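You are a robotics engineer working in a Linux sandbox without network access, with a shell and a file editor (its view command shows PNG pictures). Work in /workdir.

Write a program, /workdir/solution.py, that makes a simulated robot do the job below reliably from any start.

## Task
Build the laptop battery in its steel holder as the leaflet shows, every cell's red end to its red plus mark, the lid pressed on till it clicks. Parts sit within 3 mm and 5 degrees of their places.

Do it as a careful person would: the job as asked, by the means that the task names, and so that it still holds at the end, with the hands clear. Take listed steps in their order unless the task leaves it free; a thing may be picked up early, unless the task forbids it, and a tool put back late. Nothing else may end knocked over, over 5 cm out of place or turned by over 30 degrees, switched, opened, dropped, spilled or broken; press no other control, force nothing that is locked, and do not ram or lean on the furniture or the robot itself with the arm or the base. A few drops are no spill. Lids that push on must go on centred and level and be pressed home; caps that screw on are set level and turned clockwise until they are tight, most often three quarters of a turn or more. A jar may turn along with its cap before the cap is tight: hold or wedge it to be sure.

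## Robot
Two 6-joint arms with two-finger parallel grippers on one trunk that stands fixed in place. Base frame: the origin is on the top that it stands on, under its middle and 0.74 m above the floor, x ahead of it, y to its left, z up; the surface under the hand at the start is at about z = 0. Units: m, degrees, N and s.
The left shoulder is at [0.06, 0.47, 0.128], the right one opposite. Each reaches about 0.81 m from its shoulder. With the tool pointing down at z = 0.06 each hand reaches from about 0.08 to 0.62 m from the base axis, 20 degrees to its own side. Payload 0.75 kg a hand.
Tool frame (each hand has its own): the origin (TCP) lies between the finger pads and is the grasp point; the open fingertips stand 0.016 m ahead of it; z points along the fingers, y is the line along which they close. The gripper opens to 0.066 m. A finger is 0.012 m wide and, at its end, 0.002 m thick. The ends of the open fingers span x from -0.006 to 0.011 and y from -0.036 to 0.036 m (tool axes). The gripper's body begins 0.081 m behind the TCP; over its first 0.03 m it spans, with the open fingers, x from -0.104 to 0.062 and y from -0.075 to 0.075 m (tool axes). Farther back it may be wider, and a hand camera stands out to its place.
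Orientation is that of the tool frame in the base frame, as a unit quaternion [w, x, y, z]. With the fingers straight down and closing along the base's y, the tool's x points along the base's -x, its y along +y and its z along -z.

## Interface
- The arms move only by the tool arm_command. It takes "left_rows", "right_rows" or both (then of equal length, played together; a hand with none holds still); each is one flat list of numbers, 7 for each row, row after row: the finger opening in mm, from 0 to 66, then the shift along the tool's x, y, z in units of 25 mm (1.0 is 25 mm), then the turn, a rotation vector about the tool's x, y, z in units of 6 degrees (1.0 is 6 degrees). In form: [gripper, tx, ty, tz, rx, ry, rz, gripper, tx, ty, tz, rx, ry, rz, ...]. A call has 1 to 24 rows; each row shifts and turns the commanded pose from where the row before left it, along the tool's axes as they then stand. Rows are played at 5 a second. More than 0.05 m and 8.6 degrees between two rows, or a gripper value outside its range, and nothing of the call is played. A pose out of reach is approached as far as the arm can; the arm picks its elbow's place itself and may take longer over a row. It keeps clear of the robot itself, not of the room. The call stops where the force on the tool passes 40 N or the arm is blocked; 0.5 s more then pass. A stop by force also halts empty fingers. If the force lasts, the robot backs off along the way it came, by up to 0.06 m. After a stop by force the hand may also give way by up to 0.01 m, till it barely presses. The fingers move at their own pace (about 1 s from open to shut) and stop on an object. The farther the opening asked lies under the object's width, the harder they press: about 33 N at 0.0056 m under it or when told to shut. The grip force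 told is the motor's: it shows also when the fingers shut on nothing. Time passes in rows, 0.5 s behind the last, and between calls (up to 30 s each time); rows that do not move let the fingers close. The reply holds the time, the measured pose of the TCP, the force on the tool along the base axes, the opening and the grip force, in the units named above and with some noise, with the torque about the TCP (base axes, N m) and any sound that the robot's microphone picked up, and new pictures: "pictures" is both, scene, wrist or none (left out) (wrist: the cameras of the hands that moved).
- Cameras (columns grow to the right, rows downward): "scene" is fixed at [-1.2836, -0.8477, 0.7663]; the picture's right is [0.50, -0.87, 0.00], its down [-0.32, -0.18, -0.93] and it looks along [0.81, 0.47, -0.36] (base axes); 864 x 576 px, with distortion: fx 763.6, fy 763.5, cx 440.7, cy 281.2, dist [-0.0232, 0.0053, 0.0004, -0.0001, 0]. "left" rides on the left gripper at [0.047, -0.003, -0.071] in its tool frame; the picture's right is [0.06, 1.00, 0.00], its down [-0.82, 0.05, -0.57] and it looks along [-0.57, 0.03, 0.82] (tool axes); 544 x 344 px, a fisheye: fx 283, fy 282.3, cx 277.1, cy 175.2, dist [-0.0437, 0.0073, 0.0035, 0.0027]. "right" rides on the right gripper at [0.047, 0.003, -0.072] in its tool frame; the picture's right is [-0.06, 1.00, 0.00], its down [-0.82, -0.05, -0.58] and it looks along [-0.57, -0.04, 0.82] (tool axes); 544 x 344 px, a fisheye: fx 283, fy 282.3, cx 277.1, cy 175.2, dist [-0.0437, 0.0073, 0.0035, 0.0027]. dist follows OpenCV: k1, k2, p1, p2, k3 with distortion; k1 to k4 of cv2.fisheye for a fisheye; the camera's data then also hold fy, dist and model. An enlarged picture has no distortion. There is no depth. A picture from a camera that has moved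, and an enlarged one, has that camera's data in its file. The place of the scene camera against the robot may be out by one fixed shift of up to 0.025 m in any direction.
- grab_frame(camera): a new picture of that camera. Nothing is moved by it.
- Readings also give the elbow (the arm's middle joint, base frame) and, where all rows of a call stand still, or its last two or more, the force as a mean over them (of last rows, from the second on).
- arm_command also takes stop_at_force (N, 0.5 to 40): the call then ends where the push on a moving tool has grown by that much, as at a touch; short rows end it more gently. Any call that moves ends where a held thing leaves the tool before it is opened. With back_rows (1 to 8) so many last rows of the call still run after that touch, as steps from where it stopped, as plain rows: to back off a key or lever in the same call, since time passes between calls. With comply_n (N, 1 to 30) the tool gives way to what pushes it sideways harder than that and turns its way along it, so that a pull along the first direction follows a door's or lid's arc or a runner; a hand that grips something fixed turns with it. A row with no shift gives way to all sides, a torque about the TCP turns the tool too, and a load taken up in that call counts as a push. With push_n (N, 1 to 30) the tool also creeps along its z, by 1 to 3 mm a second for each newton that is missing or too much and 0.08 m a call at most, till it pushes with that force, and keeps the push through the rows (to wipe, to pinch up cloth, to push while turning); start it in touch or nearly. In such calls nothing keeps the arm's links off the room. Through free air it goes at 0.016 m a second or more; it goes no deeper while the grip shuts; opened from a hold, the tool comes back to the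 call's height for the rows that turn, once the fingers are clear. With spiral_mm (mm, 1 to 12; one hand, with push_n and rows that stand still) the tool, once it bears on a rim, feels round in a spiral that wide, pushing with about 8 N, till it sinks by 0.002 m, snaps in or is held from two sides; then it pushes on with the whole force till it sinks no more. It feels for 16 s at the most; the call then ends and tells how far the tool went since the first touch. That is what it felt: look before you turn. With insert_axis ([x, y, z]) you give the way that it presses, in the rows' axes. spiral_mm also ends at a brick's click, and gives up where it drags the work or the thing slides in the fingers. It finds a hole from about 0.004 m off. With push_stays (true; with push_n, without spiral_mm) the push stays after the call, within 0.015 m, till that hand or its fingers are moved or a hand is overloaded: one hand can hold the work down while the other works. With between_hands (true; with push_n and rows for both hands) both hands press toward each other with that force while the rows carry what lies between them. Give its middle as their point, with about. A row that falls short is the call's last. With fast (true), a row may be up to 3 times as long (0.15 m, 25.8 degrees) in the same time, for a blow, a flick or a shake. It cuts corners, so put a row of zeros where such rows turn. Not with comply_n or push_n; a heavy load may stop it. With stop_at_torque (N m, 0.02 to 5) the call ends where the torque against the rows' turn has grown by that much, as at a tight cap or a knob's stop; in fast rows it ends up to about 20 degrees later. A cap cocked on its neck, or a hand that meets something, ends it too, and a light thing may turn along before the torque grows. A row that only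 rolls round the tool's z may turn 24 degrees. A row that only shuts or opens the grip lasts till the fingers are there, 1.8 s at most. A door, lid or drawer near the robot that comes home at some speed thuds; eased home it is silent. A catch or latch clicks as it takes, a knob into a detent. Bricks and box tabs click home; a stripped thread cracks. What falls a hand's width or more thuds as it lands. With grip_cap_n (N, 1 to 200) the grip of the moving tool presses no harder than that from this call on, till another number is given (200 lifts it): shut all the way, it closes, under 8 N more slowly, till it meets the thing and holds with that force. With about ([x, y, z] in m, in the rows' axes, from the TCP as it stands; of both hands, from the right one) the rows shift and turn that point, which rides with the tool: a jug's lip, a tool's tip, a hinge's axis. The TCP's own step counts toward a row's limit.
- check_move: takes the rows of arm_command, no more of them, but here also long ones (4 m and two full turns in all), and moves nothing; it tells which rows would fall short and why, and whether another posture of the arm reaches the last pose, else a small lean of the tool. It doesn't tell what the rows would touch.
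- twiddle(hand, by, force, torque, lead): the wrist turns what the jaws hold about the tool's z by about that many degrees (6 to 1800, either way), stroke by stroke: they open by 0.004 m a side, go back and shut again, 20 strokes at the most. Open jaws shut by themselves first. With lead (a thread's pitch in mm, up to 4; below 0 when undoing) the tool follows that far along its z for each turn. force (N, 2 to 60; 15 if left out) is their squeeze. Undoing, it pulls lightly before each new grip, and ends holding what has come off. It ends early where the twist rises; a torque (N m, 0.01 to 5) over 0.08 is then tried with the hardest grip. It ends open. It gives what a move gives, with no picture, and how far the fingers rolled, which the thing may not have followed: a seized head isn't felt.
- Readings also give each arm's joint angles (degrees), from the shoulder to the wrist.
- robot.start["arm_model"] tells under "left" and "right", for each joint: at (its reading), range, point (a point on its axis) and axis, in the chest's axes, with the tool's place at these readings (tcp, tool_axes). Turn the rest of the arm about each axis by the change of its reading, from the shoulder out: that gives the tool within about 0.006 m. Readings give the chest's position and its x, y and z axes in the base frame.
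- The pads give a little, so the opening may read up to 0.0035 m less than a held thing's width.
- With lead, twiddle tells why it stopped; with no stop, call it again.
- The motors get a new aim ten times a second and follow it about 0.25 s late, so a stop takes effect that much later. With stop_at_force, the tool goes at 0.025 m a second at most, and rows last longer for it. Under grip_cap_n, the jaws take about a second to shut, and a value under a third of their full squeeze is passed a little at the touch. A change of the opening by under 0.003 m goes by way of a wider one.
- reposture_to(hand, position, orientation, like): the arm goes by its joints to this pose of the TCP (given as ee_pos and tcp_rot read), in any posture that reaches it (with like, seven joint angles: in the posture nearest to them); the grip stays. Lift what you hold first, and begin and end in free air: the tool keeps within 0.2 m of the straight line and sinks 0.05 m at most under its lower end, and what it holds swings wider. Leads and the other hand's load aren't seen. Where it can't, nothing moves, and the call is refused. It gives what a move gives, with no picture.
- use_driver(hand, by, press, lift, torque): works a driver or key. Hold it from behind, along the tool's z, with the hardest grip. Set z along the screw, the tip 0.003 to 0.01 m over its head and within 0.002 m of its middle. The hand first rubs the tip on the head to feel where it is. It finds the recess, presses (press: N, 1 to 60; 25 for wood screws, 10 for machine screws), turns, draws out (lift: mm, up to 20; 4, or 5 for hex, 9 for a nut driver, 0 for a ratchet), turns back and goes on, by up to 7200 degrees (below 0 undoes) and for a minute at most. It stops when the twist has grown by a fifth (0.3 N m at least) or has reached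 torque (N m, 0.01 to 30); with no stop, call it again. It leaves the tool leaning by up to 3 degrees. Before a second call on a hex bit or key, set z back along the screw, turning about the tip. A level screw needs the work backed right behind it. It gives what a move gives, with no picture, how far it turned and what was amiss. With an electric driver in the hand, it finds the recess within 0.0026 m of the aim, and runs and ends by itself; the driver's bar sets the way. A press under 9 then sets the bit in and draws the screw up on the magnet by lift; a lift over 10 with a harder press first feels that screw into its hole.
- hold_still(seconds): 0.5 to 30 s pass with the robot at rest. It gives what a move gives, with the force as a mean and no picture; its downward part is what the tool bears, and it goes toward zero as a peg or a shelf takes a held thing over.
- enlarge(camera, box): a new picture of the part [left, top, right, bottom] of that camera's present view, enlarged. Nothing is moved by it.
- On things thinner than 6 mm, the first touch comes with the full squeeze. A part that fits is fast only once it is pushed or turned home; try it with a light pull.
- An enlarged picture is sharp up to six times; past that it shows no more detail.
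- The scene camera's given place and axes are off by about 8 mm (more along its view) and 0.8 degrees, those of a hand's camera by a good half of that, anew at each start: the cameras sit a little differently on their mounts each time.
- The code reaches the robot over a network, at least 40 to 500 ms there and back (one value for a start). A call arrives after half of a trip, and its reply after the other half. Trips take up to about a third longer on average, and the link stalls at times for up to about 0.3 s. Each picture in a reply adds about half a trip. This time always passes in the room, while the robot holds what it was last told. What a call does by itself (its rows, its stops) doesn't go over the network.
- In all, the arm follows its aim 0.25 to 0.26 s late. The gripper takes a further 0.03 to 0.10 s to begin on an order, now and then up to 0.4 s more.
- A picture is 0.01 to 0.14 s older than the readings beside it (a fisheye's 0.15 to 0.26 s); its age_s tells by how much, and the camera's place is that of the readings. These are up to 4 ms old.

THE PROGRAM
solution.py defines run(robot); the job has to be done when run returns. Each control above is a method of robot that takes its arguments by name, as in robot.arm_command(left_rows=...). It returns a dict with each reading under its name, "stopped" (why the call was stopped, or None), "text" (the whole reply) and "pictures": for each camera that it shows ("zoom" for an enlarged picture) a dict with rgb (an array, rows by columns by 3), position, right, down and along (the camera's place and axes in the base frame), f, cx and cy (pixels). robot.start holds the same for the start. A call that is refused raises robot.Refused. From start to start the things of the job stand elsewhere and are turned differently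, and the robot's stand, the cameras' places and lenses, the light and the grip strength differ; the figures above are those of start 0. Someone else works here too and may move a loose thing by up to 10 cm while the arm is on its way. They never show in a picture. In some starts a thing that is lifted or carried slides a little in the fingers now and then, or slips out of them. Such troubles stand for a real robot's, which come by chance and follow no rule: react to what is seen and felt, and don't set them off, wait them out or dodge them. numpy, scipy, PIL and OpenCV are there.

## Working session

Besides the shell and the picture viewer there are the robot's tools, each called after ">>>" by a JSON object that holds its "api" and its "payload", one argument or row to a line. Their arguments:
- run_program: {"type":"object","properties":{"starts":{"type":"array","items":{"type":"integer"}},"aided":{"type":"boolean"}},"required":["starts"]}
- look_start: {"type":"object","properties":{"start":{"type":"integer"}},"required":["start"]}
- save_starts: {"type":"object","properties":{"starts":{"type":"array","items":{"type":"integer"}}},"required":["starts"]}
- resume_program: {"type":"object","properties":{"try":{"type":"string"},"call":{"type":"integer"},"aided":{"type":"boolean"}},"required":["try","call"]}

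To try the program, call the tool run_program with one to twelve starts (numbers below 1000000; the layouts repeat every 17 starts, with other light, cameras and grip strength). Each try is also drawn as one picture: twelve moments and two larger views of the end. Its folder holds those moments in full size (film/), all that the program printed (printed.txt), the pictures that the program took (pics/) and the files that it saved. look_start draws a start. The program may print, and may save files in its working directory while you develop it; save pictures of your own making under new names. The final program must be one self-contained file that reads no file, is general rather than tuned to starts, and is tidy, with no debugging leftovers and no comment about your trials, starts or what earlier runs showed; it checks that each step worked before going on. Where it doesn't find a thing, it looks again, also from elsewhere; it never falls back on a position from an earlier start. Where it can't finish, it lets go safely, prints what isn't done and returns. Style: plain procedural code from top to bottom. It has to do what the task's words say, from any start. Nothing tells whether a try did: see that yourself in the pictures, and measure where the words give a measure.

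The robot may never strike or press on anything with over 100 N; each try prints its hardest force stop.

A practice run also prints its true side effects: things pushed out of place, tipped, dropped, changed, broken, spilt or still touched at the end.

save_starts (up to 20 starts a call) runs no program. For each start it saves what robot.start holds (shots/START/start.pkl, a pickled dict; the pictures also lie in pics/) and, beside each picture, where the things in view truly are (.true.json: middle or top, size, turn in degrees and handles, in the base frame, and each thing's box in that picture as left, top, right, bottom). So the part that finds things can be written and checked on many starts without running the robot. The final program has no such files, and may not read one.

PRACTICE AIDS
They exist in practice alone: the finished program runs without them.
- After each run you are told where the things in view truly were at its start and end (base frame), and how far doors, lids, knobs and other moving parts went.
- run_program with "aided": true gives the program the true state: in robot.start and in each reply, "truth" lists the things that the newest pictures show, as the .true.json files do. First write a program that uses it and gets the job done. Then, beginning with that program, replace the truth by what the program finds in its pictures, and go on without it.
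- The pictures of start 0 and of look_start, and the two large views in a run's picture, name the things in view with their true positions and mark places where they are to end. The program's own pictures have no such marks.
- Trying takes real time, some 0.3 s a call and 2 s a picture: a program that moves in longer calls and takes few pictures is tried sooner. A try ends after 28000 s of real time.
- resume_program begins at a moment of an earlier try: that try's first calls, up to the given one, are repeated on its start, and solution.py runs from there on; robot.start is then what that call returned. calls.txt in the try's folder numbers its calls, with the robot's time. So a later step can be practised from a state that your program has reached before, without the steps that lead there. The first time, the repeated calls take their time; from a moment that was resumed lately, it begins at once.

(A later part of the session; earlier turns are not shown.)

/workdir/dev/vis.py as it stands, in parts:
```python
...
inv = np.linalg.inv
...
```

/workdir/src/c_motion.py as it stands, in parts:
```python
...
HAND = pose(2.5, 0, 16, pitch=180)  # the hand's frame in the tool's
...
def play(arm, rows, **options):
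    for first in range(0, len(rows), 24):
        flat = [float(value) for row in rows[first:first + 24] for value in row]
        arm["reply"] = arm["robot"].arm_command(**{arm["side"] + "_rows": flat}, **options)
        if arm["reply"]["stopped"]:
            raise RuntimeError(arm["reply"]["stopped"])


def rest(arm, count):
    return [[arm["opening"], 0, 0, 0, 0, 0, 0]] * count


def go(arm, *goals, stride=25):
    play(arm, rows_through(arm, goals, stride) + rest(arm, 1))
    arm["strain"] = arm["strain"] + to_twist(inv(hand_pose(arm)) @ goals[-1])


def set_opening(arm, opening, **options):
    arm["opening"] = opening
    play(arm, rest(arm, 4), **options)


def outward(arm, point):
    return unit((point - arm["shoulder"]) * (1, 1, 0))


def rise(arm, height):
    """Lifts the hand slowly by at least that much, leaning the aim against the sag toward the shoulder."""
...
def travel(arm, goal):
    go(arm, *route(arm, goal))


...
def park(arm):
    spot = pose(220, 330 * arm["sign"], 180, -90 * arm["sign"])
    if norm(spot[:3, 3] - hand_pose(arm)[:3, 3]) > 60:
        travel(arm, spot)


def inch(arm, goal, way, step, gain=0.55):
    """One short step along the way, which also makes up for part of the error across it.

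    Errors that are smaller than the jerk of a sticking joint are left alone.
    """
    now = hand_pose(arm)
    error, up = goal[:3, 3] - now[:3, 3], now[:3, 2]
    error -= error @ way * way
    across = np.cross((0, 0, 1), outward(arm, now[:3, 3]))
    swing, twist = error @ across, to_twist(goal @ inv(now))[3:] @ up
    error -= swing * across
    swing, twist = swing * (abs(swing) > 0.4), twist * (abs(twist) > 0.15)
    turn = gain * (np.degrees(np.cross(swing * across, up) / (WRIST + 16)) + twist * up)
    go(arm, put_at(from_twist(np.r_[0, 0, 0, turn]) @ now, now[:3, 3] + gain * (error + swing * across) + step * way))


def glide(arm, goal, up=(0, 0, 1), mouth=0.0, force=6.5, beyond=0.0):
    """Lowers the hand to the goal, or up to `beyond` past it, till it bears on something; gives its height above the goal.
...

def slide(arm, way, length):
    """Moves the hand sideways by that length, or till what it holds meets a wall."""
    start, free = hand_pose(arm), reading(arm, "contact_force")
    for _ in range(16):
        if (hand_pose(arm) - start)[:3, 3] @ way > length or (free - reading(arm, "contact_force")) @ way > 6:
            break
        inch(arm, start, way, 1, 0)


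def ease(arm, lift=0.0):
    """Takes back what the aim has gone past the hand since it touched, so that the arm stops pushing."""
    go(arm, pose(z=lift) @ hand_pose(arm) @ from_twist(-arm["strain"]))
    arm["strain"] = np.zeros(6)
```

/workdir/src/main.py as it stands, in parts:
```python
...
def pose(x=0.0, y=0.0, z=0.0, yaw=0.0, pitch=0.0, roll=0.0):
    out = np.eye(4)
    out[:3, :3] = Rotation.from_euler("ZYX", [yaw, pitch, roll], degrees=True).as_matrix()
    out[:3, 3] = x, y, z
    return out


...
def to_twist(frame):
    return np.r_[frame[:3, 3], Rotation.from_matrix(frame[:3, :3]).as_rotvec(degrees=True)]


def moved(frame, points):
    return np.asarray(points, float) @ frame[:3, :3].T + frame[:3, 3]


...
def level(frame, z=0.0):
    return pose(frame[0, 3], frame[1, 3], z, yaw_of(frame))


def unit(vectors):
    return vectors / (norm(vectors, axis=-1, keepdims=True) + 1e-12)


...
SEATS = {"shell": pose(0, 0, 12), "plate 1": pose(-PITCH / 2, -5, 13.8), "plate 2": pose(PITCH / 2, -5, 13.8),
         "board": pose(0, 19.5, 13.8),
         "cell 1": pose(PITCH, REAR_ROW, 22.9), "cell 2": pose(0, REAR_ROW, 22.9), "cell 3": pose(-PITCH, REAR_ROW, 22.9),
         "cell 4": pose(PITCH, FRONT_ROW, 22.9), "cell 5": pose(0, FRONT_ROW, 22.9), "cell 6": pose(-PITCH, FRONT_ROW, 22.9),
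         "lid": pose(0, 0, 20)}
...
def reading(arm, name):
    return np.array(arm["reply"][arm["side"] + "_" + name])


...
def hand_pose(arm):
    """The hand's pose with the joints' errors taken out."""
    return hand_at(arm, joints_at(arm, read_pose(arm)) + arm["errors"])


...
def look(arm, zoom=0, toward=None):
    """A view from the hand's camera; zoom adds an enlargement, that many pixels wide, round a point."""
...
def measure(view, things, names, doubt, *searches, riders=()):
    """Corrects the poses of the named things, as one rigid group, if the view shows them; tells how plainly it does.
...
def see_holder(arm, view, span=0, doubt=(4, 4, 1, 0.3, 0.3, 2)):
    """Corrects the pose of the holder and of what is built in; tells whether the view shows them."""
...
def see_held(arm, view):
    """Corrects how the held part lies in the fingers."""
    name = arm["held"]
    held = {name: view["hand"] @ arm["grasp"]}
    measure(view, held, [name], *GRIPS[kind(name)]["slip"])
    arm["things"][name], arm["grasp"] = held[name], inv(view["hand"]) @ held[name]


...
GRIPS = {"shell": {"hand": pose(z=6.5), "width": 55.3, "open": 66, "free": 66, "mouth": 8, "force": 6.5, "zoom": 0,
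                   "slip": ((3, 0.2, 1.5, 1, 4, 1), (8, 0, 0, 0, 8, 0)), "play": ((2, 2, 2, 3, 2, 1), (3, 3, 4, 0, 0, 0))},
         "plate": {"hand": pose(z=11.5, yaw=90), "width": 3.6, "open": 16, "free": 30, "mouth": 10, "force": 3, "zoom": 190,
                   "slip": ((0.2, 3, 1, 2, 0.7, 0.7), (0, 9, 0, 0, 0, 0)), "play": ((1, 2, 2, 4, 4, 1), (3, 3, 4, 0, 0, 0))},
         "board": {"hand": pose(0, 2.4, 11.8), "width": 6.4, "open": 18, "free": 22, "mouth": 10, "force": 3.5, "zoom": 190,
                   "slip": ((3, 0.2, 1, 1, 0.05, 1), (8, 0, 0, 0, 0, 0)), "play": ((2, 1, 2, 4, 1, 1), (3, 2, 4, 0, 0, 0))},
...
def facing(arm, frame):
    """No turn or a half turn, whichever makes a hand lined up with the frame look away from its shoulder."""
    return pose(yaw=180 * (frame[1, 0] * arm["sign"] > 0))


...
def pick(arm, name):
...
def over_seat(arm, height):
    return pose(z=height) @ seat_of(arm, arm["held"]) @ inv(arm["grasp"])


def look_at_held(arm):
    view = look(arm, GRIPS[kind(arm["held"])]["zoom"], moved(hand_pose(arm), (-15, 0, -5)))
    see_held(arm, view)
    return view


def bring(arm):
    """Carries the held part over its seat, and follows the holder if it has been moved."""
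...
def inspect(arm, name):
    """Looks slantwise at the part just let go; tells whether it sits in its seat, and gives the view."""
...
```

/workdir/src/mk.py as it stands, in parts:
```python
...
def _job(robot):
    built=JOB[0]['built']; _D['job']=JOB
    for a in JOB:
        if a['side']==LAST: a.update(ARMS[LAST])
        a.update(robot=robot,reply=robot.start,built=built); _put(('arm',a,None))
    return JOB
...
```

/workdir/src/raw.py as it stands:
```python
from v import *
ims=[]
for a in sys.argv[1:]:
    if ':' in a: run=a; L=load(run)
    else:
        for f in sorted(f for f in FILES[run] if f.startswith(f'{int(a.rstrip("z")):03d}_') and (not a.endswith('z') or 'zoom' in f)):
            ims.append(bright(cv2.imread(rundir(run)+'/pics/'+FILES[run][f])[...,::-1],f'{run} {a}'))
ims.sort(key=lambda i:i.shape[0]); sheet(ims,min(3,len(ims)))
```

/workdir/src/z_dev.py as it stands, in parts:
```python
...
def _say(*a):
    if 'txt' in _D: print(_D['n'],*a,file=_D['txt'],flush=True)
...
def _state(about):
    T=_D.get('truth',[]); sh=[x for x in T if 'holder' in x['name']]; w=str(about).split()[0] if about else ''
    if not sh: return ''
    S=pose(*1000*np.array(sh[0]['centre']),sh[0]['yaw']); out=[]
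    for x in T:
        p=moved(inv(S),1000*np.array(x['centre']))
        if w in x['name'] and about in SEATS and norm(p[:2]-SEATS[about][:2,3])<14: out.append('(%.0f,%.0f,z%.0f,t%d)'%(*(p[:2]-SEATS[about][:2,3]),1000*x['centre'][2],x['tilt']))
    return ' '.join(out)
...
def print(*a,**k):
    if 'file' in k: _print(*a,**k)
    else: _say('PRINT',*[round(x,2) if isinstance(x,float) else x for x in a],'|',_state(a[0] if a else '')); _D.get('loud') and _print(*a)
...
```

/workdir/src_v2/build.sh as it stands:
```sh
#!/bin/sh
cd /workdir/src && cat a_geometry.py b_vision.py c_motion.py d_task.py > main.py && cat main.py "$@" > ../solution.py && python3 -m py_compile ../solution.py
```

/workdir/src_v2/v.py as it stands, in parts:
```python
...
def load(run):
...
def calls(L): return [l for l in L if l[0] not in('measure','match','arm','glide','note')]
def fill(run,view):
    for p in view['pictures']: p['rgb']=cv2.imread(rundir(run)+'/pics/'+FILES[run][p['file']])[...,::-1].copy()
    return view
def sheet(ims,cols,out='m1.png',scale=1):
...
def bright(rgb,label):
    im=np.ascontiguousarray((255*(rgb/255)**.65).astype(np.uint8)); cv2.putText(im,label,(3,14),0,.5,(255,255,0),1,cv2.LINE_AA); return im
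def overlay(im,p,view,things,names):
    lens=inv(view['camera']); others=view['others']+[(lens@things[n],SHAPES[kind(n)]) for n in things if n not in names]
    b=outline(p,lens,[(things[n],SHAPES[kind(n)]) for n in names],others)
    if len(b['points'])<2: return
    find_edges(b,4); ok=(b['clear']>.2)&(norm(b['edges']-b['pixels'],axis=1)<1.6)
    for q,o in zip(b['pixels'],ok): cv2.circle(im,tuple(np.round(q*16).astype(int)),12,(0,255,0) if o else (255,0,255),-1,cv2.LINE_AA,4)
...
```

```bash
cd /workdir/src && cut -c1-260 ../runs/023_start13/dev.txt | grep -v measure | sed 's/  */ /g'
```

```text
23 glide 21 steps h=0.3 [-0.8 -1. 0.3 0.1 -1.6 -0.4] [-0.3 0.8 0.5]
24 down [-0.9 -2. 27.6] [-0.6 -0.1 0.7] (-1,2,z23,t0) (-1,-1,z18,t0)
25 opening (44,) 47.0 3.4
25 sq [-1.5 -0.4 27.1] [-0.5 -0.4 4.9] (-1,1,z23,t7) (-1,-1,z18,t0)
26 opening (60,) 60.0 0.1
26 rel [-0.8 -0. 27.2] [ 0.8 -0.2 0.4] (-1,2,z22,t2) (-1,-1,z18,t0)
27 opening (44,) 47.199999999999996 4.5
27 sq [-1. -0.3 27. ] [-0.6 -0. 1.2] (-1,1,z23,t7) (-1,-1,z18,t0)
28 slow 56.8 1385.5 [-2.7 -0.9 26.2] [-1.1 -0.8 0.2] (-1,2,z22,t3) (-1,-1,z18,t0)
29 opening (66,) 65.8 0.0
30 up [-1.2 -0.2 46.7] [ 0.2 -0.1 -0.8] (-1,2,z22,t3) (-1,-1,z18,t0)
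54 glide 22 steps h=-0.3 [ 0.1 1.2 -0.3 1.2 -1.8 -0.2] [0.6 1.1 0.2]
55 down [-0.2 2.2 27. ] [-1.5 0.4 1.2] (-1,2,z22,t3) (-1,-1,z18,t0)
56 opening (44,) 47.800000000000004 2.6
56 sq [ 0.2 0.8 26.6] [-1.1 -0.6 2.6] (-1,2,z23,t6) (-0,0,z18,t0)
57 opening (60,) 60.0 0.0
57 rel [-0.3 0.8 25.4] [-2.2 -0.7 -0.2] (-1,3,z22,t7) (-0,0,z18,t0)
58 opening (44,) 51.2 3.3
58 sq [ 1.1 -0.7 25.1] [-0.5 -1.7 1.9] (-1,2,z23,t4) (-1,-0,z18,t0)
59 slow 60.8 1432.8 [-0.3 -0.1 24.1] [-0. -1.1 0.4] (-1,3,z22,t6) (-0,0,z18,t0)
60 opening (66,) 66.0 0.1
61 up [ 0.7 0. 45.2] [-0.1 -0.2 -0.7] (-1,3,z22,t6) (-0,0,z18,t0)
83 glide 20 steps h=-0.8 [-1.3 -0.9 -0.8 0.9 -1.3 0.1] [-0.2 1.8 1.1]
84 down [-1.2 -0.7 26.6] [-0.6 0.2 0.2] (-1,3,z22,t6) (-0,0,z18,t0)
85 opening (44,) 46.800000000000004 3.4
85 sq [-1. -0. 26.5] [ 0.9 -0.6 2.5] (-0,2,z23,t7) (-1,-0,z18,t0)
86 opening (60,) 60.8 0.1
86 rel [-0.8 -0.2 26.3] [-0.1 -0.2 0.8] (-1,3,z22,t1) (-1,-0,z18,t0)
87 opening (44,) 46.800000000000004 3.7
87 sq [-0.5 -0.5 26.2] [ 0.4 -0.1 3.7] (-1,1,z23,t7) (-1,-0,z18,t0)
88 slow 57.0 1474.7 [-1.8 -0.3 25.7] [-1.6 -0.1 1. ] (-0,2,z23,t0) (-1,-0,z18,t0)
89 opening (66,) 66.0 0.0
90 up [ 0.5 1.6 46.6] [-0.4 0. -1.1] (-0,2,z23,t0) (-1,-0,z18,t0)
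90 c sh(-1,-0,z18,t0) pl(-1,0,z23,t0) pl(-0,0,z23,t0) bo(-0,2,z23,t0) ce(-1,-1,z23,t22) ce(-0,0,z23,t4) ce(-0,-0,z23,t11) ce(-1,-0,z23,t9) ce(-1,1,z23,t23) ce(-0,1,z23,t22) li
93 == pick lid t= 1489.0
112 glide 15 steps h=-1.4 [ 0. 0.6 -1.4 -0.5 -0.1 0.1] [0.8 0.5 1.2]
114 opening (0,) 58.2 30.0
118 PRINT holder shift [ 0.1 0.3 0.2 0.1 -0. -0.1] | 
140 glide 20 steps h=1.4 [ 0.4 -0.3 1.4 0.4 -0.3 0. ] [-0.9 0.2 7.1]
140 PRINT True | 
140 d sh(0,-1,z18,t0) pl(2,-0,z23,t7) pl(1,-0,z23,t4) bo(1,2,z22,t7) ce(0,-1,z23,t22) ce(1,0,z23,t0) ce(1,0,z23,t11) ce(-0,-0,z23,t7) ce(0,-0,z23,t22) ce(1,-0,z23,t23) li(-0,0,z29,t0)
140 low [ 0.3 0.3 26.7] [ 0. -0.9 7.1] (-0,0,z29,t0) (0,-1,z18,t0)
141 push [-0.3 0.3 26.7] [1. 0. 7.7] (-1,-0,z29,t0) (-0,0,z18,t0)
142 TEXT None heard: snap
142 push [-0.1 0.2 25.3] [ 7.2 -0.6 18.3] (-1,-0,z28,t0) (-1,-0,z18,t0)
143 push [-0.2 0.2 25. ] [14.2 0.6 28.5] (-1,-0,z28,t0) (-1,-0,z18,t0)
143 e sh(-1,-0,z18,t0) pl(1,-1,z22,t7) pl(-1,-1,z22,t0) bo(-0,2,z22,t7) ce(-1,-1,z23,t22) ce(-0,0,z23,t0) ce(1,0,z23,t11) ce(-1,-0,z23,t11) ce(-1,-0,z23,t22) ce(-0,1,z23,t23) li(-1,-0,z28,t0)
```

```bash
cd /workdir/src && cat > hs.py <<'E'
# hand in the arm's holder frame + force + truth of parts (holder frame) for calls n0..n1
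from v import *
L=load(sys.argv[1]); n0,n1=map(int,sys.argv[2:4]); want=sys.argv[4].split(','); arms={}; c=-1; Hs={}
for t,k,r in L:
    if t=='arm': arms[k['side']]=k; Hs[k['side']]=k['things'].get('holder')
    elif t=='measure': Hs[side]=k['after'].get('holder',Hs.get(side))
    elif t in('glide','note','match'): pass
    else:
        c+=1
        if t!='arm_command': continue
        side='left' if 'left_rows' in k else 'right'
        if n0<=c<=n1:
            a=arms[side]; a['reply']=r; H=Hs[side]; T=r.get('truth',[]); h=[x for x in T if 'holder' in x['name']]; out=[]
            if h:
                S=pose(*1000*np.array(h[0]['centre']),h[0]['yaw'])
                for x in T:
                    p=moved(inv(S),1000*np.array(x['centre'])); nm=[w for w in want if w in x['name']]
                    if nm and abs(p[0])<125 and abs(p[1])<48: out.append('%s(%.1f,%.1f,z%.0f,t%d)'%(nm[0][:2],p[0],p[1],1000*x['centre'][2],x['tilt']))
            print(c,'%.1f %.1f %.1f'%tuple(moved(inv(H),hand_pose(a)[:3,3])),'F %.0f %.0f %.0f'%tuple(reading(a,'contact_force')@H[:3,:3]),'g%.1f'%(1000*r[side+'_opening']),' '.join(out))
E
python3 hs.py 23:13 130 143 shell,plate,board,lid
```

```text
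130 0.2 -0.5 37.7 F -1 1 -0 g58.2 sh(-1.0,-0.2,z18,t0) pl(-36.8,-4.8,z23,t0) pl(35.8,-4.7,z23,t0) bo(-0.5,21.4,z23,t0) li(-0.8,-1.2,z40,t1)
131 0.7 -0.7 35.6 F -1 0 1 g58.2 sh(-1.0,-0.2,z18,t0) pl(-36.8,-4.8,z23,t0) pl(35.8,-4.7,z23,t0) bo(-0.5,21.4,z23,t0) li(0.2,-1.0,z38,t1)
132 0.3 -0.7 35.3 F -1 -1 -0 g58.2 sh(-1.0,-0.2,z18,t0) pl(-36.8,-4.8,z23,t0) pl(35.8,-4.7,z23,t0) bo(-0.5,21.4,z23,t0) li(0.2,-1.0,z38,t1)
133 0.3 -0.8 35.1 F -1 0 0 g58.2 sh(-1.0,-0.2,z18,t0) pl(-36.8,-4.8,z23,t0) pl(35.8,-4.7,z23,t0) bo(-0.5,21.4,z23,t0) li(0.2,-1.0,z38,t1)
134 1.1 -0.4 33.2 F -1 0 0 g58.2 sh(-1.0,-0.2,z18,t0) pl(-36.8,-4.8,z23,t0) pl(35.8,-4.7,z23,t0) bo(-0.5,21.4,z23,t0) li(0.2,-1.0,z36,t1)
135 1.5 -0.5 30.3 F -0 0 1 g58.2 sh(-1.0,-0.2,z18,t0) pl(-36.8,-4.8,z23,t0) pl(35.8,-4.7,z23,t0) bo(-0.5,21.4,z23,t0) li(1.2,-0.8,z33,t1)
136 1.4 -0.3 27.8 F -1 -1 1 g58.2 sh(0.2,-1.0,z18,t0) pl(-34.7,-5.3,z22,t7) pl(36.9,-5.4,z23,t4) bo(1.5,21.8,z22,t7) li(1.2,-0.8,z31,t1)
137 1.3 -0.3 27.5 F 0 0 -0 g58.2 sh(0.2,-1.0,z18,t0) pl(-34.7,-5.3,z22,t7) pl(36.9,-5.4,z23,t4) bo(1.5,21.8,z22,t7) li(1.2,-0.8,z30,t1)
138 1.6 -0.2 26.8 F 2 -1 2 g58.2 sh(0.2,-1.0,z18,t0) pl(-34.7,-5.3,z23,t7) pl(36.9,-5.4,z23,t4) bo(1.5,21.8,z22,t7) li(1.2,-0.8,z30,t1)
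139 1.0 -0.0 26.8 F 0 -0 4 g58.2 sh(0.2,-1.0,z18,t0) pl(-34.7,-5.3,z23,t7) pl(36.9,-5.4,z23,t4) bo(1.5,21.8,z22,t7) li(-0.0,0.0,z29,t1)
140 0.2 -0.0 26.5 F 0 -1 7 g58.2 sh(0.2,-1.0,z18,t0) pl(-34.7,-5.3,z23,t7) pl(36.9,-5.4,z23,t4) bo(0.5,21.6,z22,t7) li(-0.0,0.0,z29,t0)
141 -0.4 -0.0 26.5 F 1 0 8 g58.2 sh(-0.0,0.0,z18,t0) pl(-35.6,-5.5,z23,t7) pl(36.0,-5.6,z23,t5) bo(0.5,21.6,z22,t7) li(-1.0,-0.2,z29,t0)
142 -0.1 -0.1 25.1 F 7 -1 18 g58.2 sh(-1.0,-0.2,z18,t0) pl(-35.6,-5.5,z22,t7) pl(35.0,-5.9,z22,t0) bo(-0.5,21.4,z22,t7) li(-1.0,-0.2,z28,t0)
143 -0.3 -0.1 24.8 F 14 1 28 g58.2 sh(-1.0,-0.2,z18,t0) pl(-35.6,-5.5,z22,t7) pl(35.0,-5.9,z22,t0) bo(-0.5,21.4,z22,t7) li(-1.0,-0.2,z28,t0)
```

```bash
cd /workdir/src && python3 raw.py 22:13 3z 68z 180z
```

```text
(no output)
```

View /workdir/pics/m1.png

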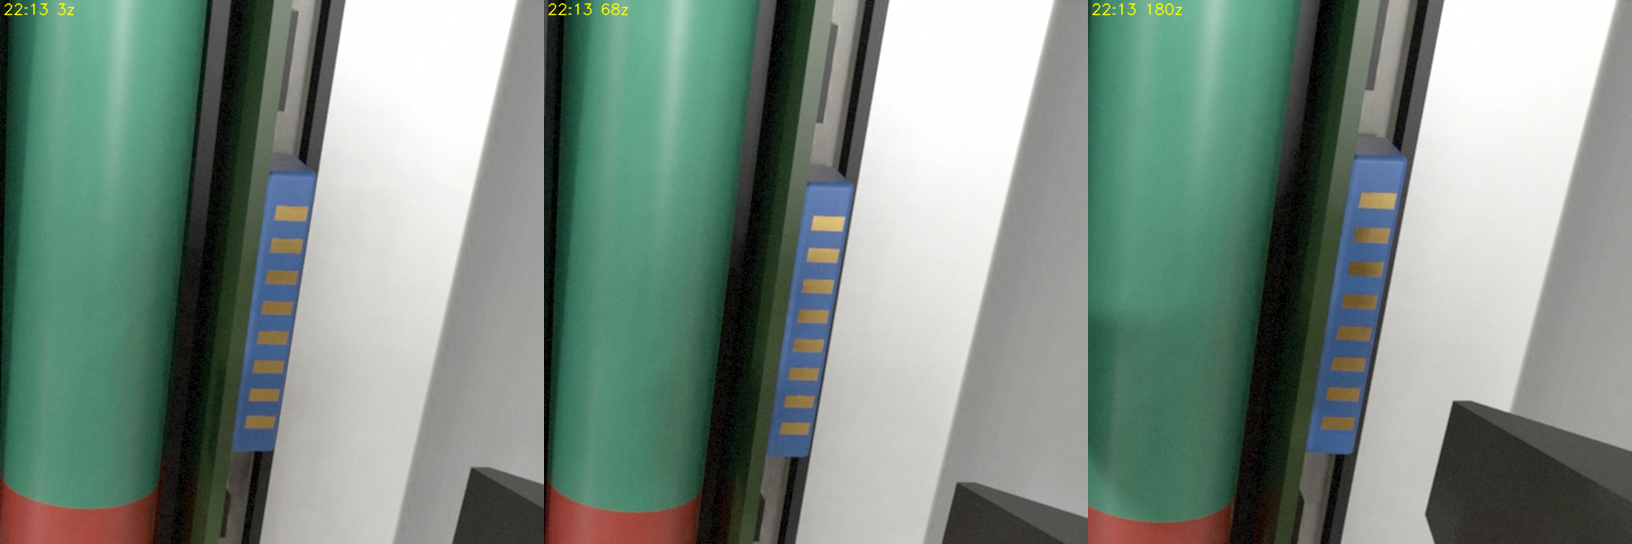

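```bash
cd /workdir/src && cat > t5.py <<'E'
from v import *
run='22:13'; L=load(run); C=calls(L); arms={k['side']:k for t,k,r in L if t=='arm'}; arm=arms['left']
views=[(k['view'],k['after']) for t,k,r in L if t=='measure']
arm['reply']=C[179][2]; hand=hand_pose(arm)
views.append(({'pictures':[C[179][2]['pictures']['left'],C[180][2]['pictures']['zoom']],'hand':hand,'camera':hand@arm['eye'],'others':views[0][0]['others']},views[-1][1]))
ims=[]
for (view,things),tr in zip(views,(7,4,6.5,0)):
    fill(run,view); arm['things']=dict(things); see_holder(arm,view,3); things=dict(arm['things'])
    close=dict(view,pictures=view['pictures'][1:])
    for _ in range(2): a=measure(close,things,['shell'],(0.01,1,0.01,0.01,0.01,0.5),riders=arm['built'][1:])
    for _ in range(2): b=measure(close,things,['board'],(2,1,0.01,0.01,0.01,0.3),(3,0,0,0,0,0))
    print(tr,a,b,to_twist(inv(things['holder'])@things['shell']),to_twist(inv(things['shell'])@things['board']))
    im=bright(close['pictures'][0]['rgb'],str(tr)); overlay(im,close['pictures'][0],close,things,['shell']); overlay(im,close['pictures'][0],close,things,['board']); ims.append(im[:,130:400])
sheet(ims,4)
E
python3 t5.py
```

```text
7 0.8991928807060379 0.15843970267894633 [-0.    0.   12.    0.   -0.    0.02] [ 0.  19.5  1.8 -0.   0.   0. ]
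4 0.9072364032153131 0.09524849113662763 [-0.  0. 12.  0.  0.  0.] [ 0.  19.5  1.8  0.   0.   0. ]
6.5 0.8964886792252349 0.11497300360162414 [-0.    0.01 12.    0.   -0.    0.05] [ 0.  19.5  1.8 -0.   0.  -0. ]
0 0.7100578362388354 0.7957955882044956 [ 0.   -0.   12.    0.    0.   -0.02] [ 0.15 19.74  1.8  -0.    0.   -0.08]
```

View /workdir/pics/m1.png

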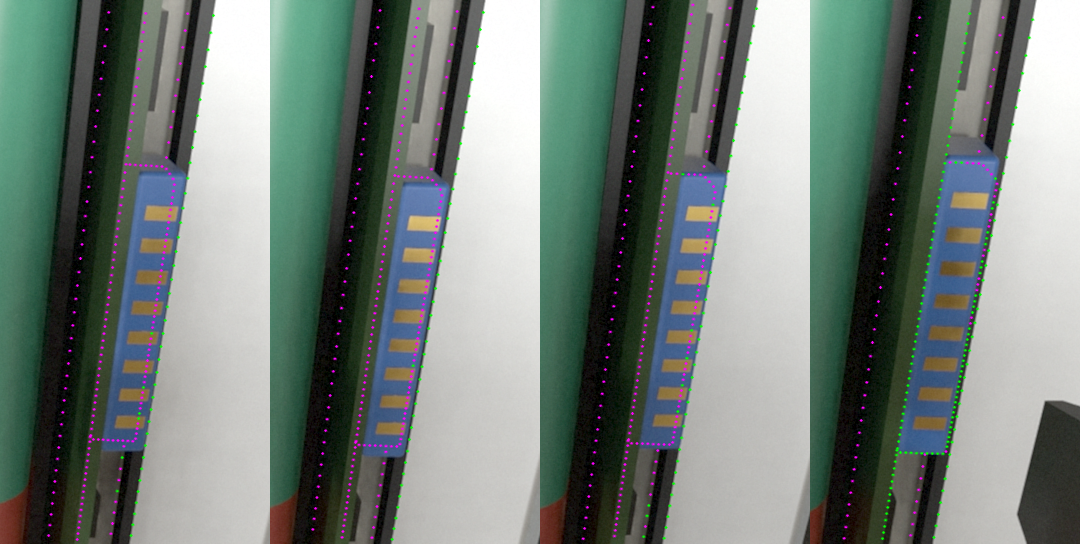

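```bash
cd /workdir/src && sed -i "s/for _ in range(2): b=measure(close,things,\['board'\],(2,1,0.01,0.01,0.01,0.3),(3,0,0,0,0,0))/things['board']=things['board']@pose(0,.8); b=measure(view,things,['board'],(2,1,0.01,0.01,0.01,0.3),(3,0,0,0,0,0))/" t5.py && python3 t5.py
```

```text
7 0.8991928807060379 0.7273629978856737 [-0.    0.   12.    0.   -0.    0.02] [ 1.16 20.84  1.8  -0.    0.   -0.05]
4 0.9072364032153131 0.7619147669064862 [-0.  0. 12.  0.  0.  0.] [ 0.5  20.37  1.8   0.    0.   -0.05]
6.5 0.8964886792252349 0.6094567450523645 [-0.    0.01 12.    0.   -0.    0.05] [-0.2  20.79  1.8  -0.    0.   -0.06]
0 0.7100578362388354 0.786924234526579 [ 0.   -0.   12.    0.    0.   -0.02] [-0.47 19.74  1.8  -0.    0.   -0.06]
```

View /workdir/runs/018_start1/film.png

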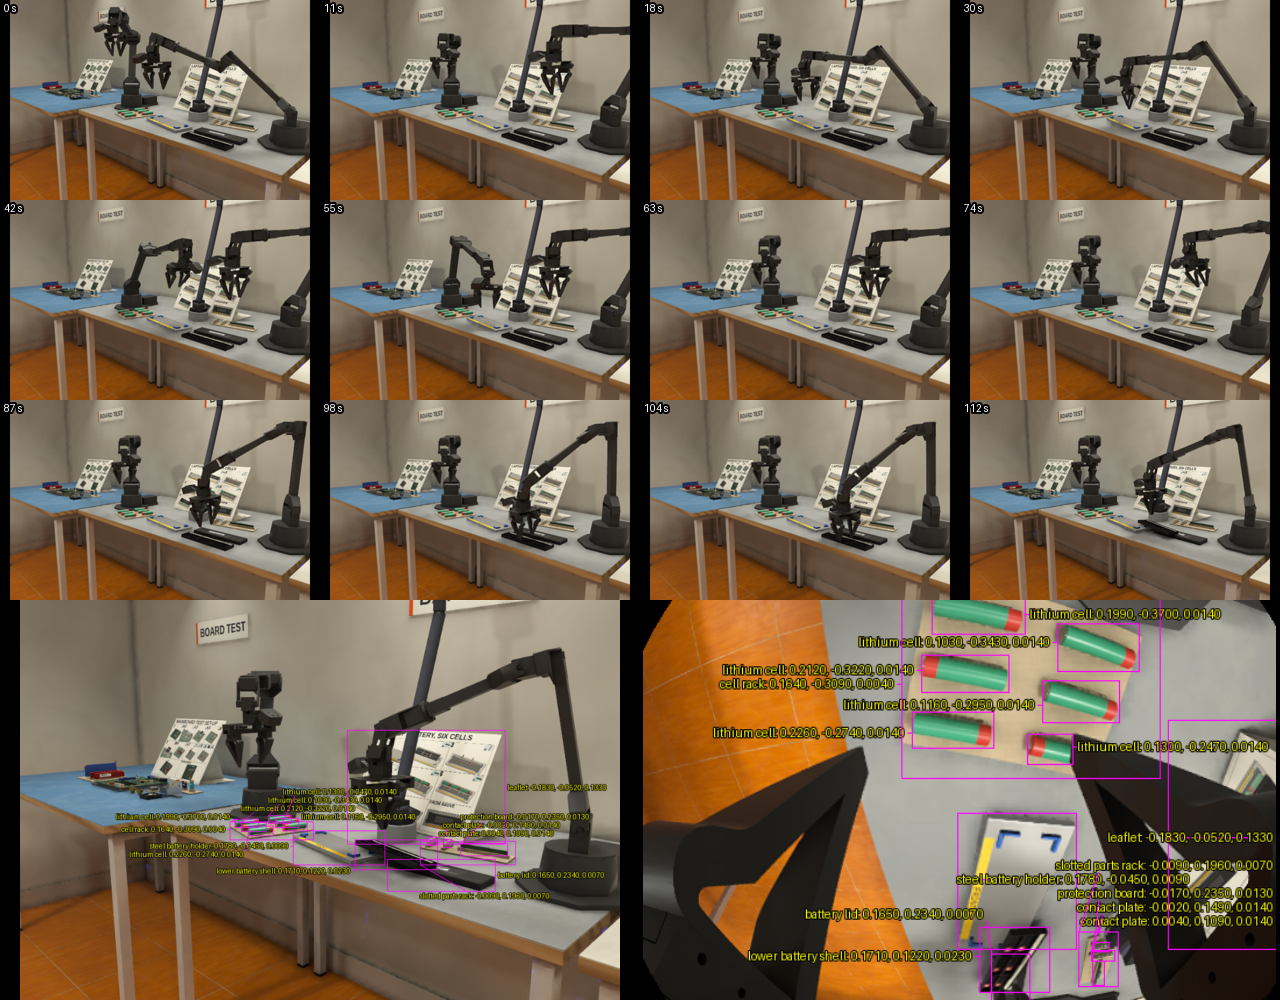

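```bash
cd /workdir/src && grep -v "measure\|match" ../runs/018_start1/dev.txt | cut -c1-260 | head -20; python3 - <<'E'
import json,glob
for s in range(17):
    d=json.load(open(glob.glob(f'/workdir/shots/{s}/pics/*scene.true.json')[0])); d=d if isinstance(d,list) else d.get('things',d)
    print(s,' '.join('%s(%d,%d,%d)'%(w[:5],1000*x['centre'][0],1000*x['centre'][1],x['yaw']) for w in('holder','shell','lid','parts rack','cell rack','leaflet') for x in d if w in x['name']))
E
```

```text
15 calibrate [-0.03  0.37  0.53  1.52  1.04  0.98] [-1.9   1.6   3.54 -0.05  0.58  0.21] [173.21 -43.45   0.     0.     0.    78.93] 4.0s
29 calibrate [ 0.02 -0.1  -0.13 -0.53 -1.63  0.78] [ 1.32 -0.19  3.19 -0.1   0.69 -0.29] [183.36 -42.94   0.     0.     0.    77.88] 3.7s
42 == pick shell t= 79.5
61 glide 15 steps h=-0.8 [-0.4 -1.1 -0.8 -0.3 -0.4 -0.4] [ 0.4  1.2 -0.1]
62 opening (0,) 53.900000000000006 30.3
63 == place shell t= 108.5
64 Traceback (most recent call last):
  File "solution.py", line 861, in run
    try: _run(_Rec(robot))
         ~~~~^^^^^^^^^^^^^
  File "solution.py", line 807, in run
    assemble(arms, things, {}, ["shell", *SEATS])
    ~~~~~~~~^^^^^^^^^^^^^^^^^^^^^^^^^^^^^^^^^^^^^
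  File "solution.py", line 839, in g
    b=before(*a,**k) if before else None; t=_time.process_time(); out=f(*a,**k); after(out,b,_time.process_time()-t,*a,**k); return out
                                                                      ~^^^^^^^^
  File "solution.py", line 796, in assemble
    place(arm, things, name)
    ~~~~~^^^^^^^^^^^^^^^^^^^
  File "solution.py", line 839, in g
0 holde(151,20,-74) shell(-9,-273,-90) lid(76,-241,-86) parts(182,-245,-95) cell (95,272,-98) leafl(415,-91,-102)
1 holde(178,-45,78) shell(251,230,87) lid(165,234,90) parts(-9,196,98) cell (164,-309,74)
2 holde(138,7,-99) shell(-4,-280,-93) lid(84,-275,-89) parts(189,-279,-88) cell (135,284,-96) leafl(355,-67,-87)
3 holde(142,8,-76) shell(-23,-226,-91) lid(106,-284,-96) parts(216,-251,-91) cell (129,268,-97) leafl(387,-50,-85)
4 holde(145,18,-74) shell(-3,-273,-84) lid(99,-290,-90) parts(232,-305,-74) cell (133,271,-111) leafl(438,-34,-99)
5 holde(129,31,-89) shell(2,-300,-89) lid(112,-256,-89) parts(211,-282,-99) cell (53,294,-89)
6 holde(122,22,-88) shell(-7,-288,-77) lid(110,-259,-91) parts(215,-313,-103) cell (69,286,-96)
7 holde(147,21,-71) shell(0,-171,-92) lid(125,-260,-90) parts(216,-249,-85) cell (169,268,-85) leafl(411,-115,-78)
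8 holde(152,14,-96) shell(-14,-284,-90) lid(87,-284,-91) parts(222,-282,-68) cell (106,290,-85) leafl(407,-81,-91)
9 holde(165,-52,113) shell(250,254,90) lid(100,246,83) cell (142,-313,76)
10 holde(157,23,-81) shell(-8,-247,-101) lid(162,-280,-108) parts(297,-268,-89) cell (104,262,-92) leafl(398,121,-100)
11 holde(143,21,-101) shell(-23,-292,-93) lid(64,-242,-91) parts(203,-299,-88) cell (90,286,-87)
12 holde(142,12,-103) shell(9,-286,-86) lid(90,-288,-91) parts(235,-296,-75) cell (144,261,-76) leafl(411,56,-83)
13 holde(149,19,-102) shell(-9,-232,-80) lid(91,-295,-89) parts(199,-303,-86) cell (108,279,-96) leafl(415,-46,-72)
14 holde(150,-2,-70) shell(6,-265,-98) lid(103,-281,-93) parts(206,-303,-77) cell (67,251,-84) leafl(410,28,-91)
15 holde(157,24,-72) shell(-18,-260,-87) lid(94,-241,-85) parts(221,-278,-94) cell (43,266,-84) leafl(407,-66,-83)
16 holde(158,19,-114) shell(-19,-267,-84) lid(101,-270,-106) parts(211,-306,-93) cell (115,266,-103) leafl(440,-13,-95)
```

```bash
cd /workdir/src && cp -r ../src ../src_v3 && python3 - <<'E'
import re
c=open('c_motion.py').read()
c=c.replace('''def slide(arm, way, length):''','''def line_up(arm, goal, length):
    """Inches the free hand sideways till both ends of a part of that length are over their places."""
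    for count in range(60):
        error = moved(inv(goal) @ hand_pose(arm), (0, 0, 0))
        swing = abs(error[1]) + length / 2 * abs((inv(goal) @ hand_pose(arm))[1, 0])
        if max(abs(error[0]), swing - 0.2) < 0.3 + count / 150 and abs(error[2]) < 2:
            break
        inch(arm, goal, goal[:3, 2], -0.4 * error[2], 0.5, 0.4)


def slide(arm, way, length):''')
c=c.replace("def inch(arm, goal, way, step, gain=0.55):","def inch(arm, goal, way, step, gain=0.55, slack=1.0):")
c=c.replace("swing * (abs(swing) > 0.4), twist * (abs(twist) > 0.15)","swing * (abs(swing) > 0.4 * slack), twist * (abs(twist) > 0.15 * slack)")
open('c_motion.py','w').write(c)
E
cat > e6.py <<'E'
def _run(robot):
    arms=_job(robot); arm=arms[0]; H=lambda:arm['things']['holder']
    def st(tag,w='lid'): _say(tag,moved(inv(H()),hand_pose(arm)[:3,3]).round(1),(reading(arm,'contact_force')@H()[:3,:3]).round(1),*[n[:2]+_state(n) for n in (w,'shell','plate 1','plate 2','board')])
    park(arm); arm=arms[1]; arm['opening']=66
    travel(arm, arm["things"]["holder"] @ facing(arm, arm["things"]["holder"]) @ pose(-67, 0, 58))
    view=look(arm); see_holder(arm, view, 14); things=dict(arm['things'])
    measure(view,things,['holder'],(1,1,1,.3,.3,1),riders=arm['built']); a=measure(view,things,['shell'],(1,1,.01,.01,.01,.5),riders=arm['built'][1:])
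    off=inv(things['holder'])@things['shell']@inv(SEATS['shell']); print('shell off',a,to_twist(off))
    arm['things']['holder']=things['holder']
    pick(arm,'lid'); bring(arm)
    for trial in range(3):
        go(arm, over_seat(arm, 22), stride=10); look_at_held(arm)
        goal=lambda h:pose(z=h)@level(H())@off@SEATS['lid']@inv(arm['grasp'])
        glide(arm,goal(8)); view=look(arm); see_held(arm,view); things=dict(arm['things']); measure(view,things,['holder'],(1,1,.5,.1,.1,.5),riders=arm['built']); st('hover')
        line_up(arm,goal(7.5),218); st('lined'); print(to_twist(inv(goal(0))@hand_pose(arm)))
        set_opening(arm,66); arm['held']=None; st('dropped')
        rise(arm,25); inspect(arm,'lid')
        if trial<2:
            g=arm['things']['lid']@GRIPS['lid']['hand']@facing(arm,H()); go(arm,pose(z=24)@g); glide(arm,g); line_up(arm,g,218); set_opening(arm,0,grip_cap_n=3); st('regrip'); set_opening(arm,0,grip_cap_n=200); arm['held']='lid'; rise(arm,15); st('up')
    set_opening(arm,0)
    g=arm['things']['lid']@pose(z=14)@facing(arm,H()); g=level(g,g[2,3]); go(arm,pose(z=22)@g); glide(arm,g,force=3,beyond=3); st('touch')
    axis=unit(np.array([0,0,-1])-0.5*outward(arm,g[:3,3]))@(hand_pose(arm)@inv(HAND))[:3,:3]
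    for n in (6,9,12,15,18,24):
        play(arm,rest(arm,12),push_n=n,insert_axis=axis.tolist()); st('push')
    ease(arm); rise(arm,25); st('up'); inspect(arm,'lid')
    g=arm['things']['lid']@GRIPS['lid']['hand']@facing(arm,H()); go(arm,pose(z=24)@g); glide(arm,g); set_opening(arm,0); slide(arm,np.array([0,0,1.]),3); st('pull'); slide(arm,np.array([0,0,1.]),3); st('pull')
E
python3 mk.py 23:13 90 e6.py
```

```text
(no output)
```

>>> {"api": "resume_program", "payload": {
  "try": "023_start13",
  "call": 1121,
  "aided": true
}}

```text
start 13: the program ran to its end; ended at 1555 s after 52 calls; force stops 0; side effects: bp lid is still touched; picture: runs/024_start13/film.png
truly, at the start (base frame, m): steel battery holder middle [0.149, 0.019, 0.009], turned -102.0 degrees; lower battery shell middle [-0.009, -0.232, 0.006], turned -80.0 degrees; contact plate middle [0.192, -0.215, 0.014], turned -86.0 degrees; contact plate middle [0.195, -0.255, 0.014], turned -86.0 degrees; protection board middle [0.204, -0.343, 0.013], turned -86.0 degrees; lithium cell middle [0.063, 0.334, 0.014], turned -6.0 degrees; lithium cell middle [0.058, 0.284, 0.014], turned 174.0 degrees; lithium cell middle [0.053, 0.234, 0.014], turned -6.0 degrees; lithium cell middle [0.163, 0.323, 0.014], turned -6.0 degrees; lithium cell middle [0.157, 0.273, 0.014], turned -6.0 degrees; lithium cell middle [0.152, 0.224, 0.014], turned 174.0 degrees; battery lid middle [0.091, -0.295, 0.007], turned -89.0 degrees; leaflet middle [0.415, -0.046, 0.133], turned -72.0 degrees; slotted parts rack middle [0.199, -0.303, 0.007], turned -86.0 degrees; cell rack middle [0.108, 0.279, 0.004], turned -96.0 degrees
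truly, at the end (base frame, m): steel battery holder middle [0.149, 0.019, 0.009], turned -102.0 degrees; lower battery shell middle [0.149, 0.02, 0.018], turned -102.0 degrees; contact plate middle [0.152, 0.056, 0.023], turned -102.0 degrees; contact plate middle [0.137, -0.015, 0.023], turned -102.0 degrees; protection board middle [0.17, 0.015, 0.022], turned -102.0 degrees; lithium cell middle [0.149, 0.093, 0.023], turned -102.0 degrees; lithium cell middle [0.118, -0.047, 0.023], turned -102.0 degrees; lithium cell middle [0.155, 0.018, 0.023], turned -102.0 degrees; lithium cell middle [0.134, 0.023, 0.023], turned -102.0 degrees; lithium cell middle [0.17, 0.089, 0.023], turned -102.0 degrees; lithium cell middle [0.139, -0.052, 0.023], turned -102.0 degrees; battery lid middle [0.149, 0.019, 0.036], turned -102.0 degrees; cell rack middle [0.108, 0.279, 0.004], turned -96.0 degrees; leaflet middle [0.415, -0.046, 0.133], turned -72.0 degrees; slotted parts rack middle [0.196, -0.308, 0.007], turned -86.0 degrees
CRASH
```

```bash
cd /workdir/src && cut -c1-200 ../runs/024_start13/dev.txt | grep -v "opening\|measure lid" | sed 's/  */ /g'
```

```text
3 measure holder 2 0.92 [ 0.4 0.3 -0.5 -0.1 -0.1 -0.1] 0.4s
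3 measure holder 1 0.99 [ 1. -0. 0.2 -0. -0. 0. ] 0.1s
3 measure shell 1 0.87 [-0.9 0. -0. 0. -0. -0.1] 0.2s
3 PRINT shell off 0.87 [-0.94 0.04 -0. 0. -0. -0.11] | 
3 == pick lid t= 1489.0
22 glide 15 steps h=-0.5 [ 0.3 0. -0.5 -0.4 -0.1 -0. ] [0.1 0.9 0.6]
28 measure holder 2 0.88 [-1. 0.3 -0.3 0. -0. -0.1] 0.4s
28 PRINT holder shift [-1. 0.3 0. 0.1 0. -0.1] | 
41 glide 11 steps h=0.5 [-0.3 0.5 0.5 0.7 -0.6 -0.1] [-0.1 0.2 -0.8]
42 measure holder 1 1.00 [ 0. 0.1 -0. 0. 0. 0.1] 0.1s
42 hover [ 0.4 -0.5 34.4] [-1.1 -0.9 0.3] li(0,-1,z37,t1) sh(-1,-0,z18,t0) pl(-1,0,z23,t0) pl(-0,0,z23,t0) bo(-0,2,z23,t0)
52 lined [-0.3 -0.2 33.5] [ 3.8 0.4 -0.7] li(-0,0,z36,t1) sh(-1,-0,z18,t0) pl(-1,0,z23,t0) pl(-0,0,z23,t0) bo(-0,2,z22,t0)
52 Traceback (most recent call last):
 File "solution.py", line 1073, in run
 try: _run(_Rec(robot))
 ~~~~^^^^^^^^^^^^^
 File "solution.py", line 1107, in _run
 line_up(arm,goal(7.5),218); st('lined'); print(to_twist(inv(goal(0))@hand_pose(arm)))
 ~~~~~^^^^^^^^^^^^^^^^^^^^^^^^^^^^^^^^^^^^^^^
 File "solution.py", line 1060, in print
 else: _say('PRINT',*[round(x,2) if isinstance(x,float) else x for x in a],'|',_state(a[0] if a else '')); _D.get('loud') and _print(*a)
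 ~~~~~~^^^^^^^^^^^^^^^^^^^
 File "solution.py", line 1050, in _state
 T=_D.get('truth',[]); sh=[x for x in T if 'holder' in x['name']]; w=str(about).split()[0] if about else ''
 ^^^^^
ValueError: The truth value of an array with more than one element is ambiguous. Use a.any() or a.all()
```

```bash
cd /workdir/src && sed -i "s/_state(a\[0\] if a else '')/_state(a[0] if a and isinstance(a[0],str) else '')/" z_dev.py && python3 mk.py 23:13 90 e6.py
```

```text
(no output)
```

>>> {"api": "resume_program", "payload": {
  "try": "023_start13",
  "call": 1121,
  "aided": true
}}

```text
start 13: the program ran to its end; ended at 1775 s after 229 calls; force stops 0; side effects: bp lid is still touched; picture: runs/025_start13/film.png
truly, at the start (base frame, m): steel battery holder middle [0.149, 0.019, 0.009], turned -102.0 degrees; lower battery shell middle [-0.009, -0.232, 0.006], turned -80.0 degrees; contact plate middle [0.192, -0.215, 0.014], turned -86.0 degrees; contact plate middle [0.195, -0.255, 0.014], turned -86.0 degrees; protection board middle [0.204, -0.343, 0.013], turned -86.0 degrees; lithium cell middle [0.063, 0.334, 0.014], turned -6.0 degrees; lithium cell middle [0.058, 0.284, 0.014], turned 174.0 degrees; lithium cell middle [0.053, 0.234, 0.014], turned -6.0 degrees; lithium cell middle [0.163, 0.323, 0.014], turned -6.0 degrees; lithium cell middle [0.157, 0.273, 0.014], turned -6.0 degrees; lithium cell middle [0.152, 0.224, 0.014], turned 174.0 degrees; battery lid middle [0.091, -0.295, 0.007], turned -89.0 degrees; leaflet middle [0.415, -0.046, 0.133], turned -72.0 degrees; slotted parts rack middle [0.199, -0.303, 0.007], turned -86.0 degrees; cell rack middle [0.108, 0.279, 0.004], turned -96.0 degrees
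truly, at the end (base frame, m): steel battery holder middle [0.149, 0.019, 0.009], turned -102.0 degrees; lower battery shell middle [0.149, 0.018, 0.022], turned -102.0 degrees; contact plate middle [0.152, 0.053, 0.027], turned -102.0 degrees; contact plate middle [0.137, -0.017, 0.025], turned -102.0 degrees; protection board middle [0.17, 0.014, 0.026], turned -102.0 degrees; lithium cell middle [0.149, 0.091, 0.028], turned -102.0 degrees; lithium cell middle [0.118, -0.048, 0.025], turned -102.0 degrees; lithium cell middle [0.154, 0.017, 0.027], turned -102.0 degrees; lithium cell middle [0.134, 0.021, 0.027], turned -102.0 degrees; lithium cell middle [0.17, 0.087, 0.028], turned -102.0 degrees; lithium cell middle [0.139, -0.054, 0.025], turned -102.0 degrees; battery lid middle [0.149, 0.018, 0.032], turned -102.0 degrees; cell rack middle [0.108, 0.279, 0.004], turned -96.0 degrees; leaflet middle [0.415, -0.046, 0.133], turned -72.0 degrees; slotted parts rack middle [0.196, -0.308, 0.007], turned -86.0 degrees
```

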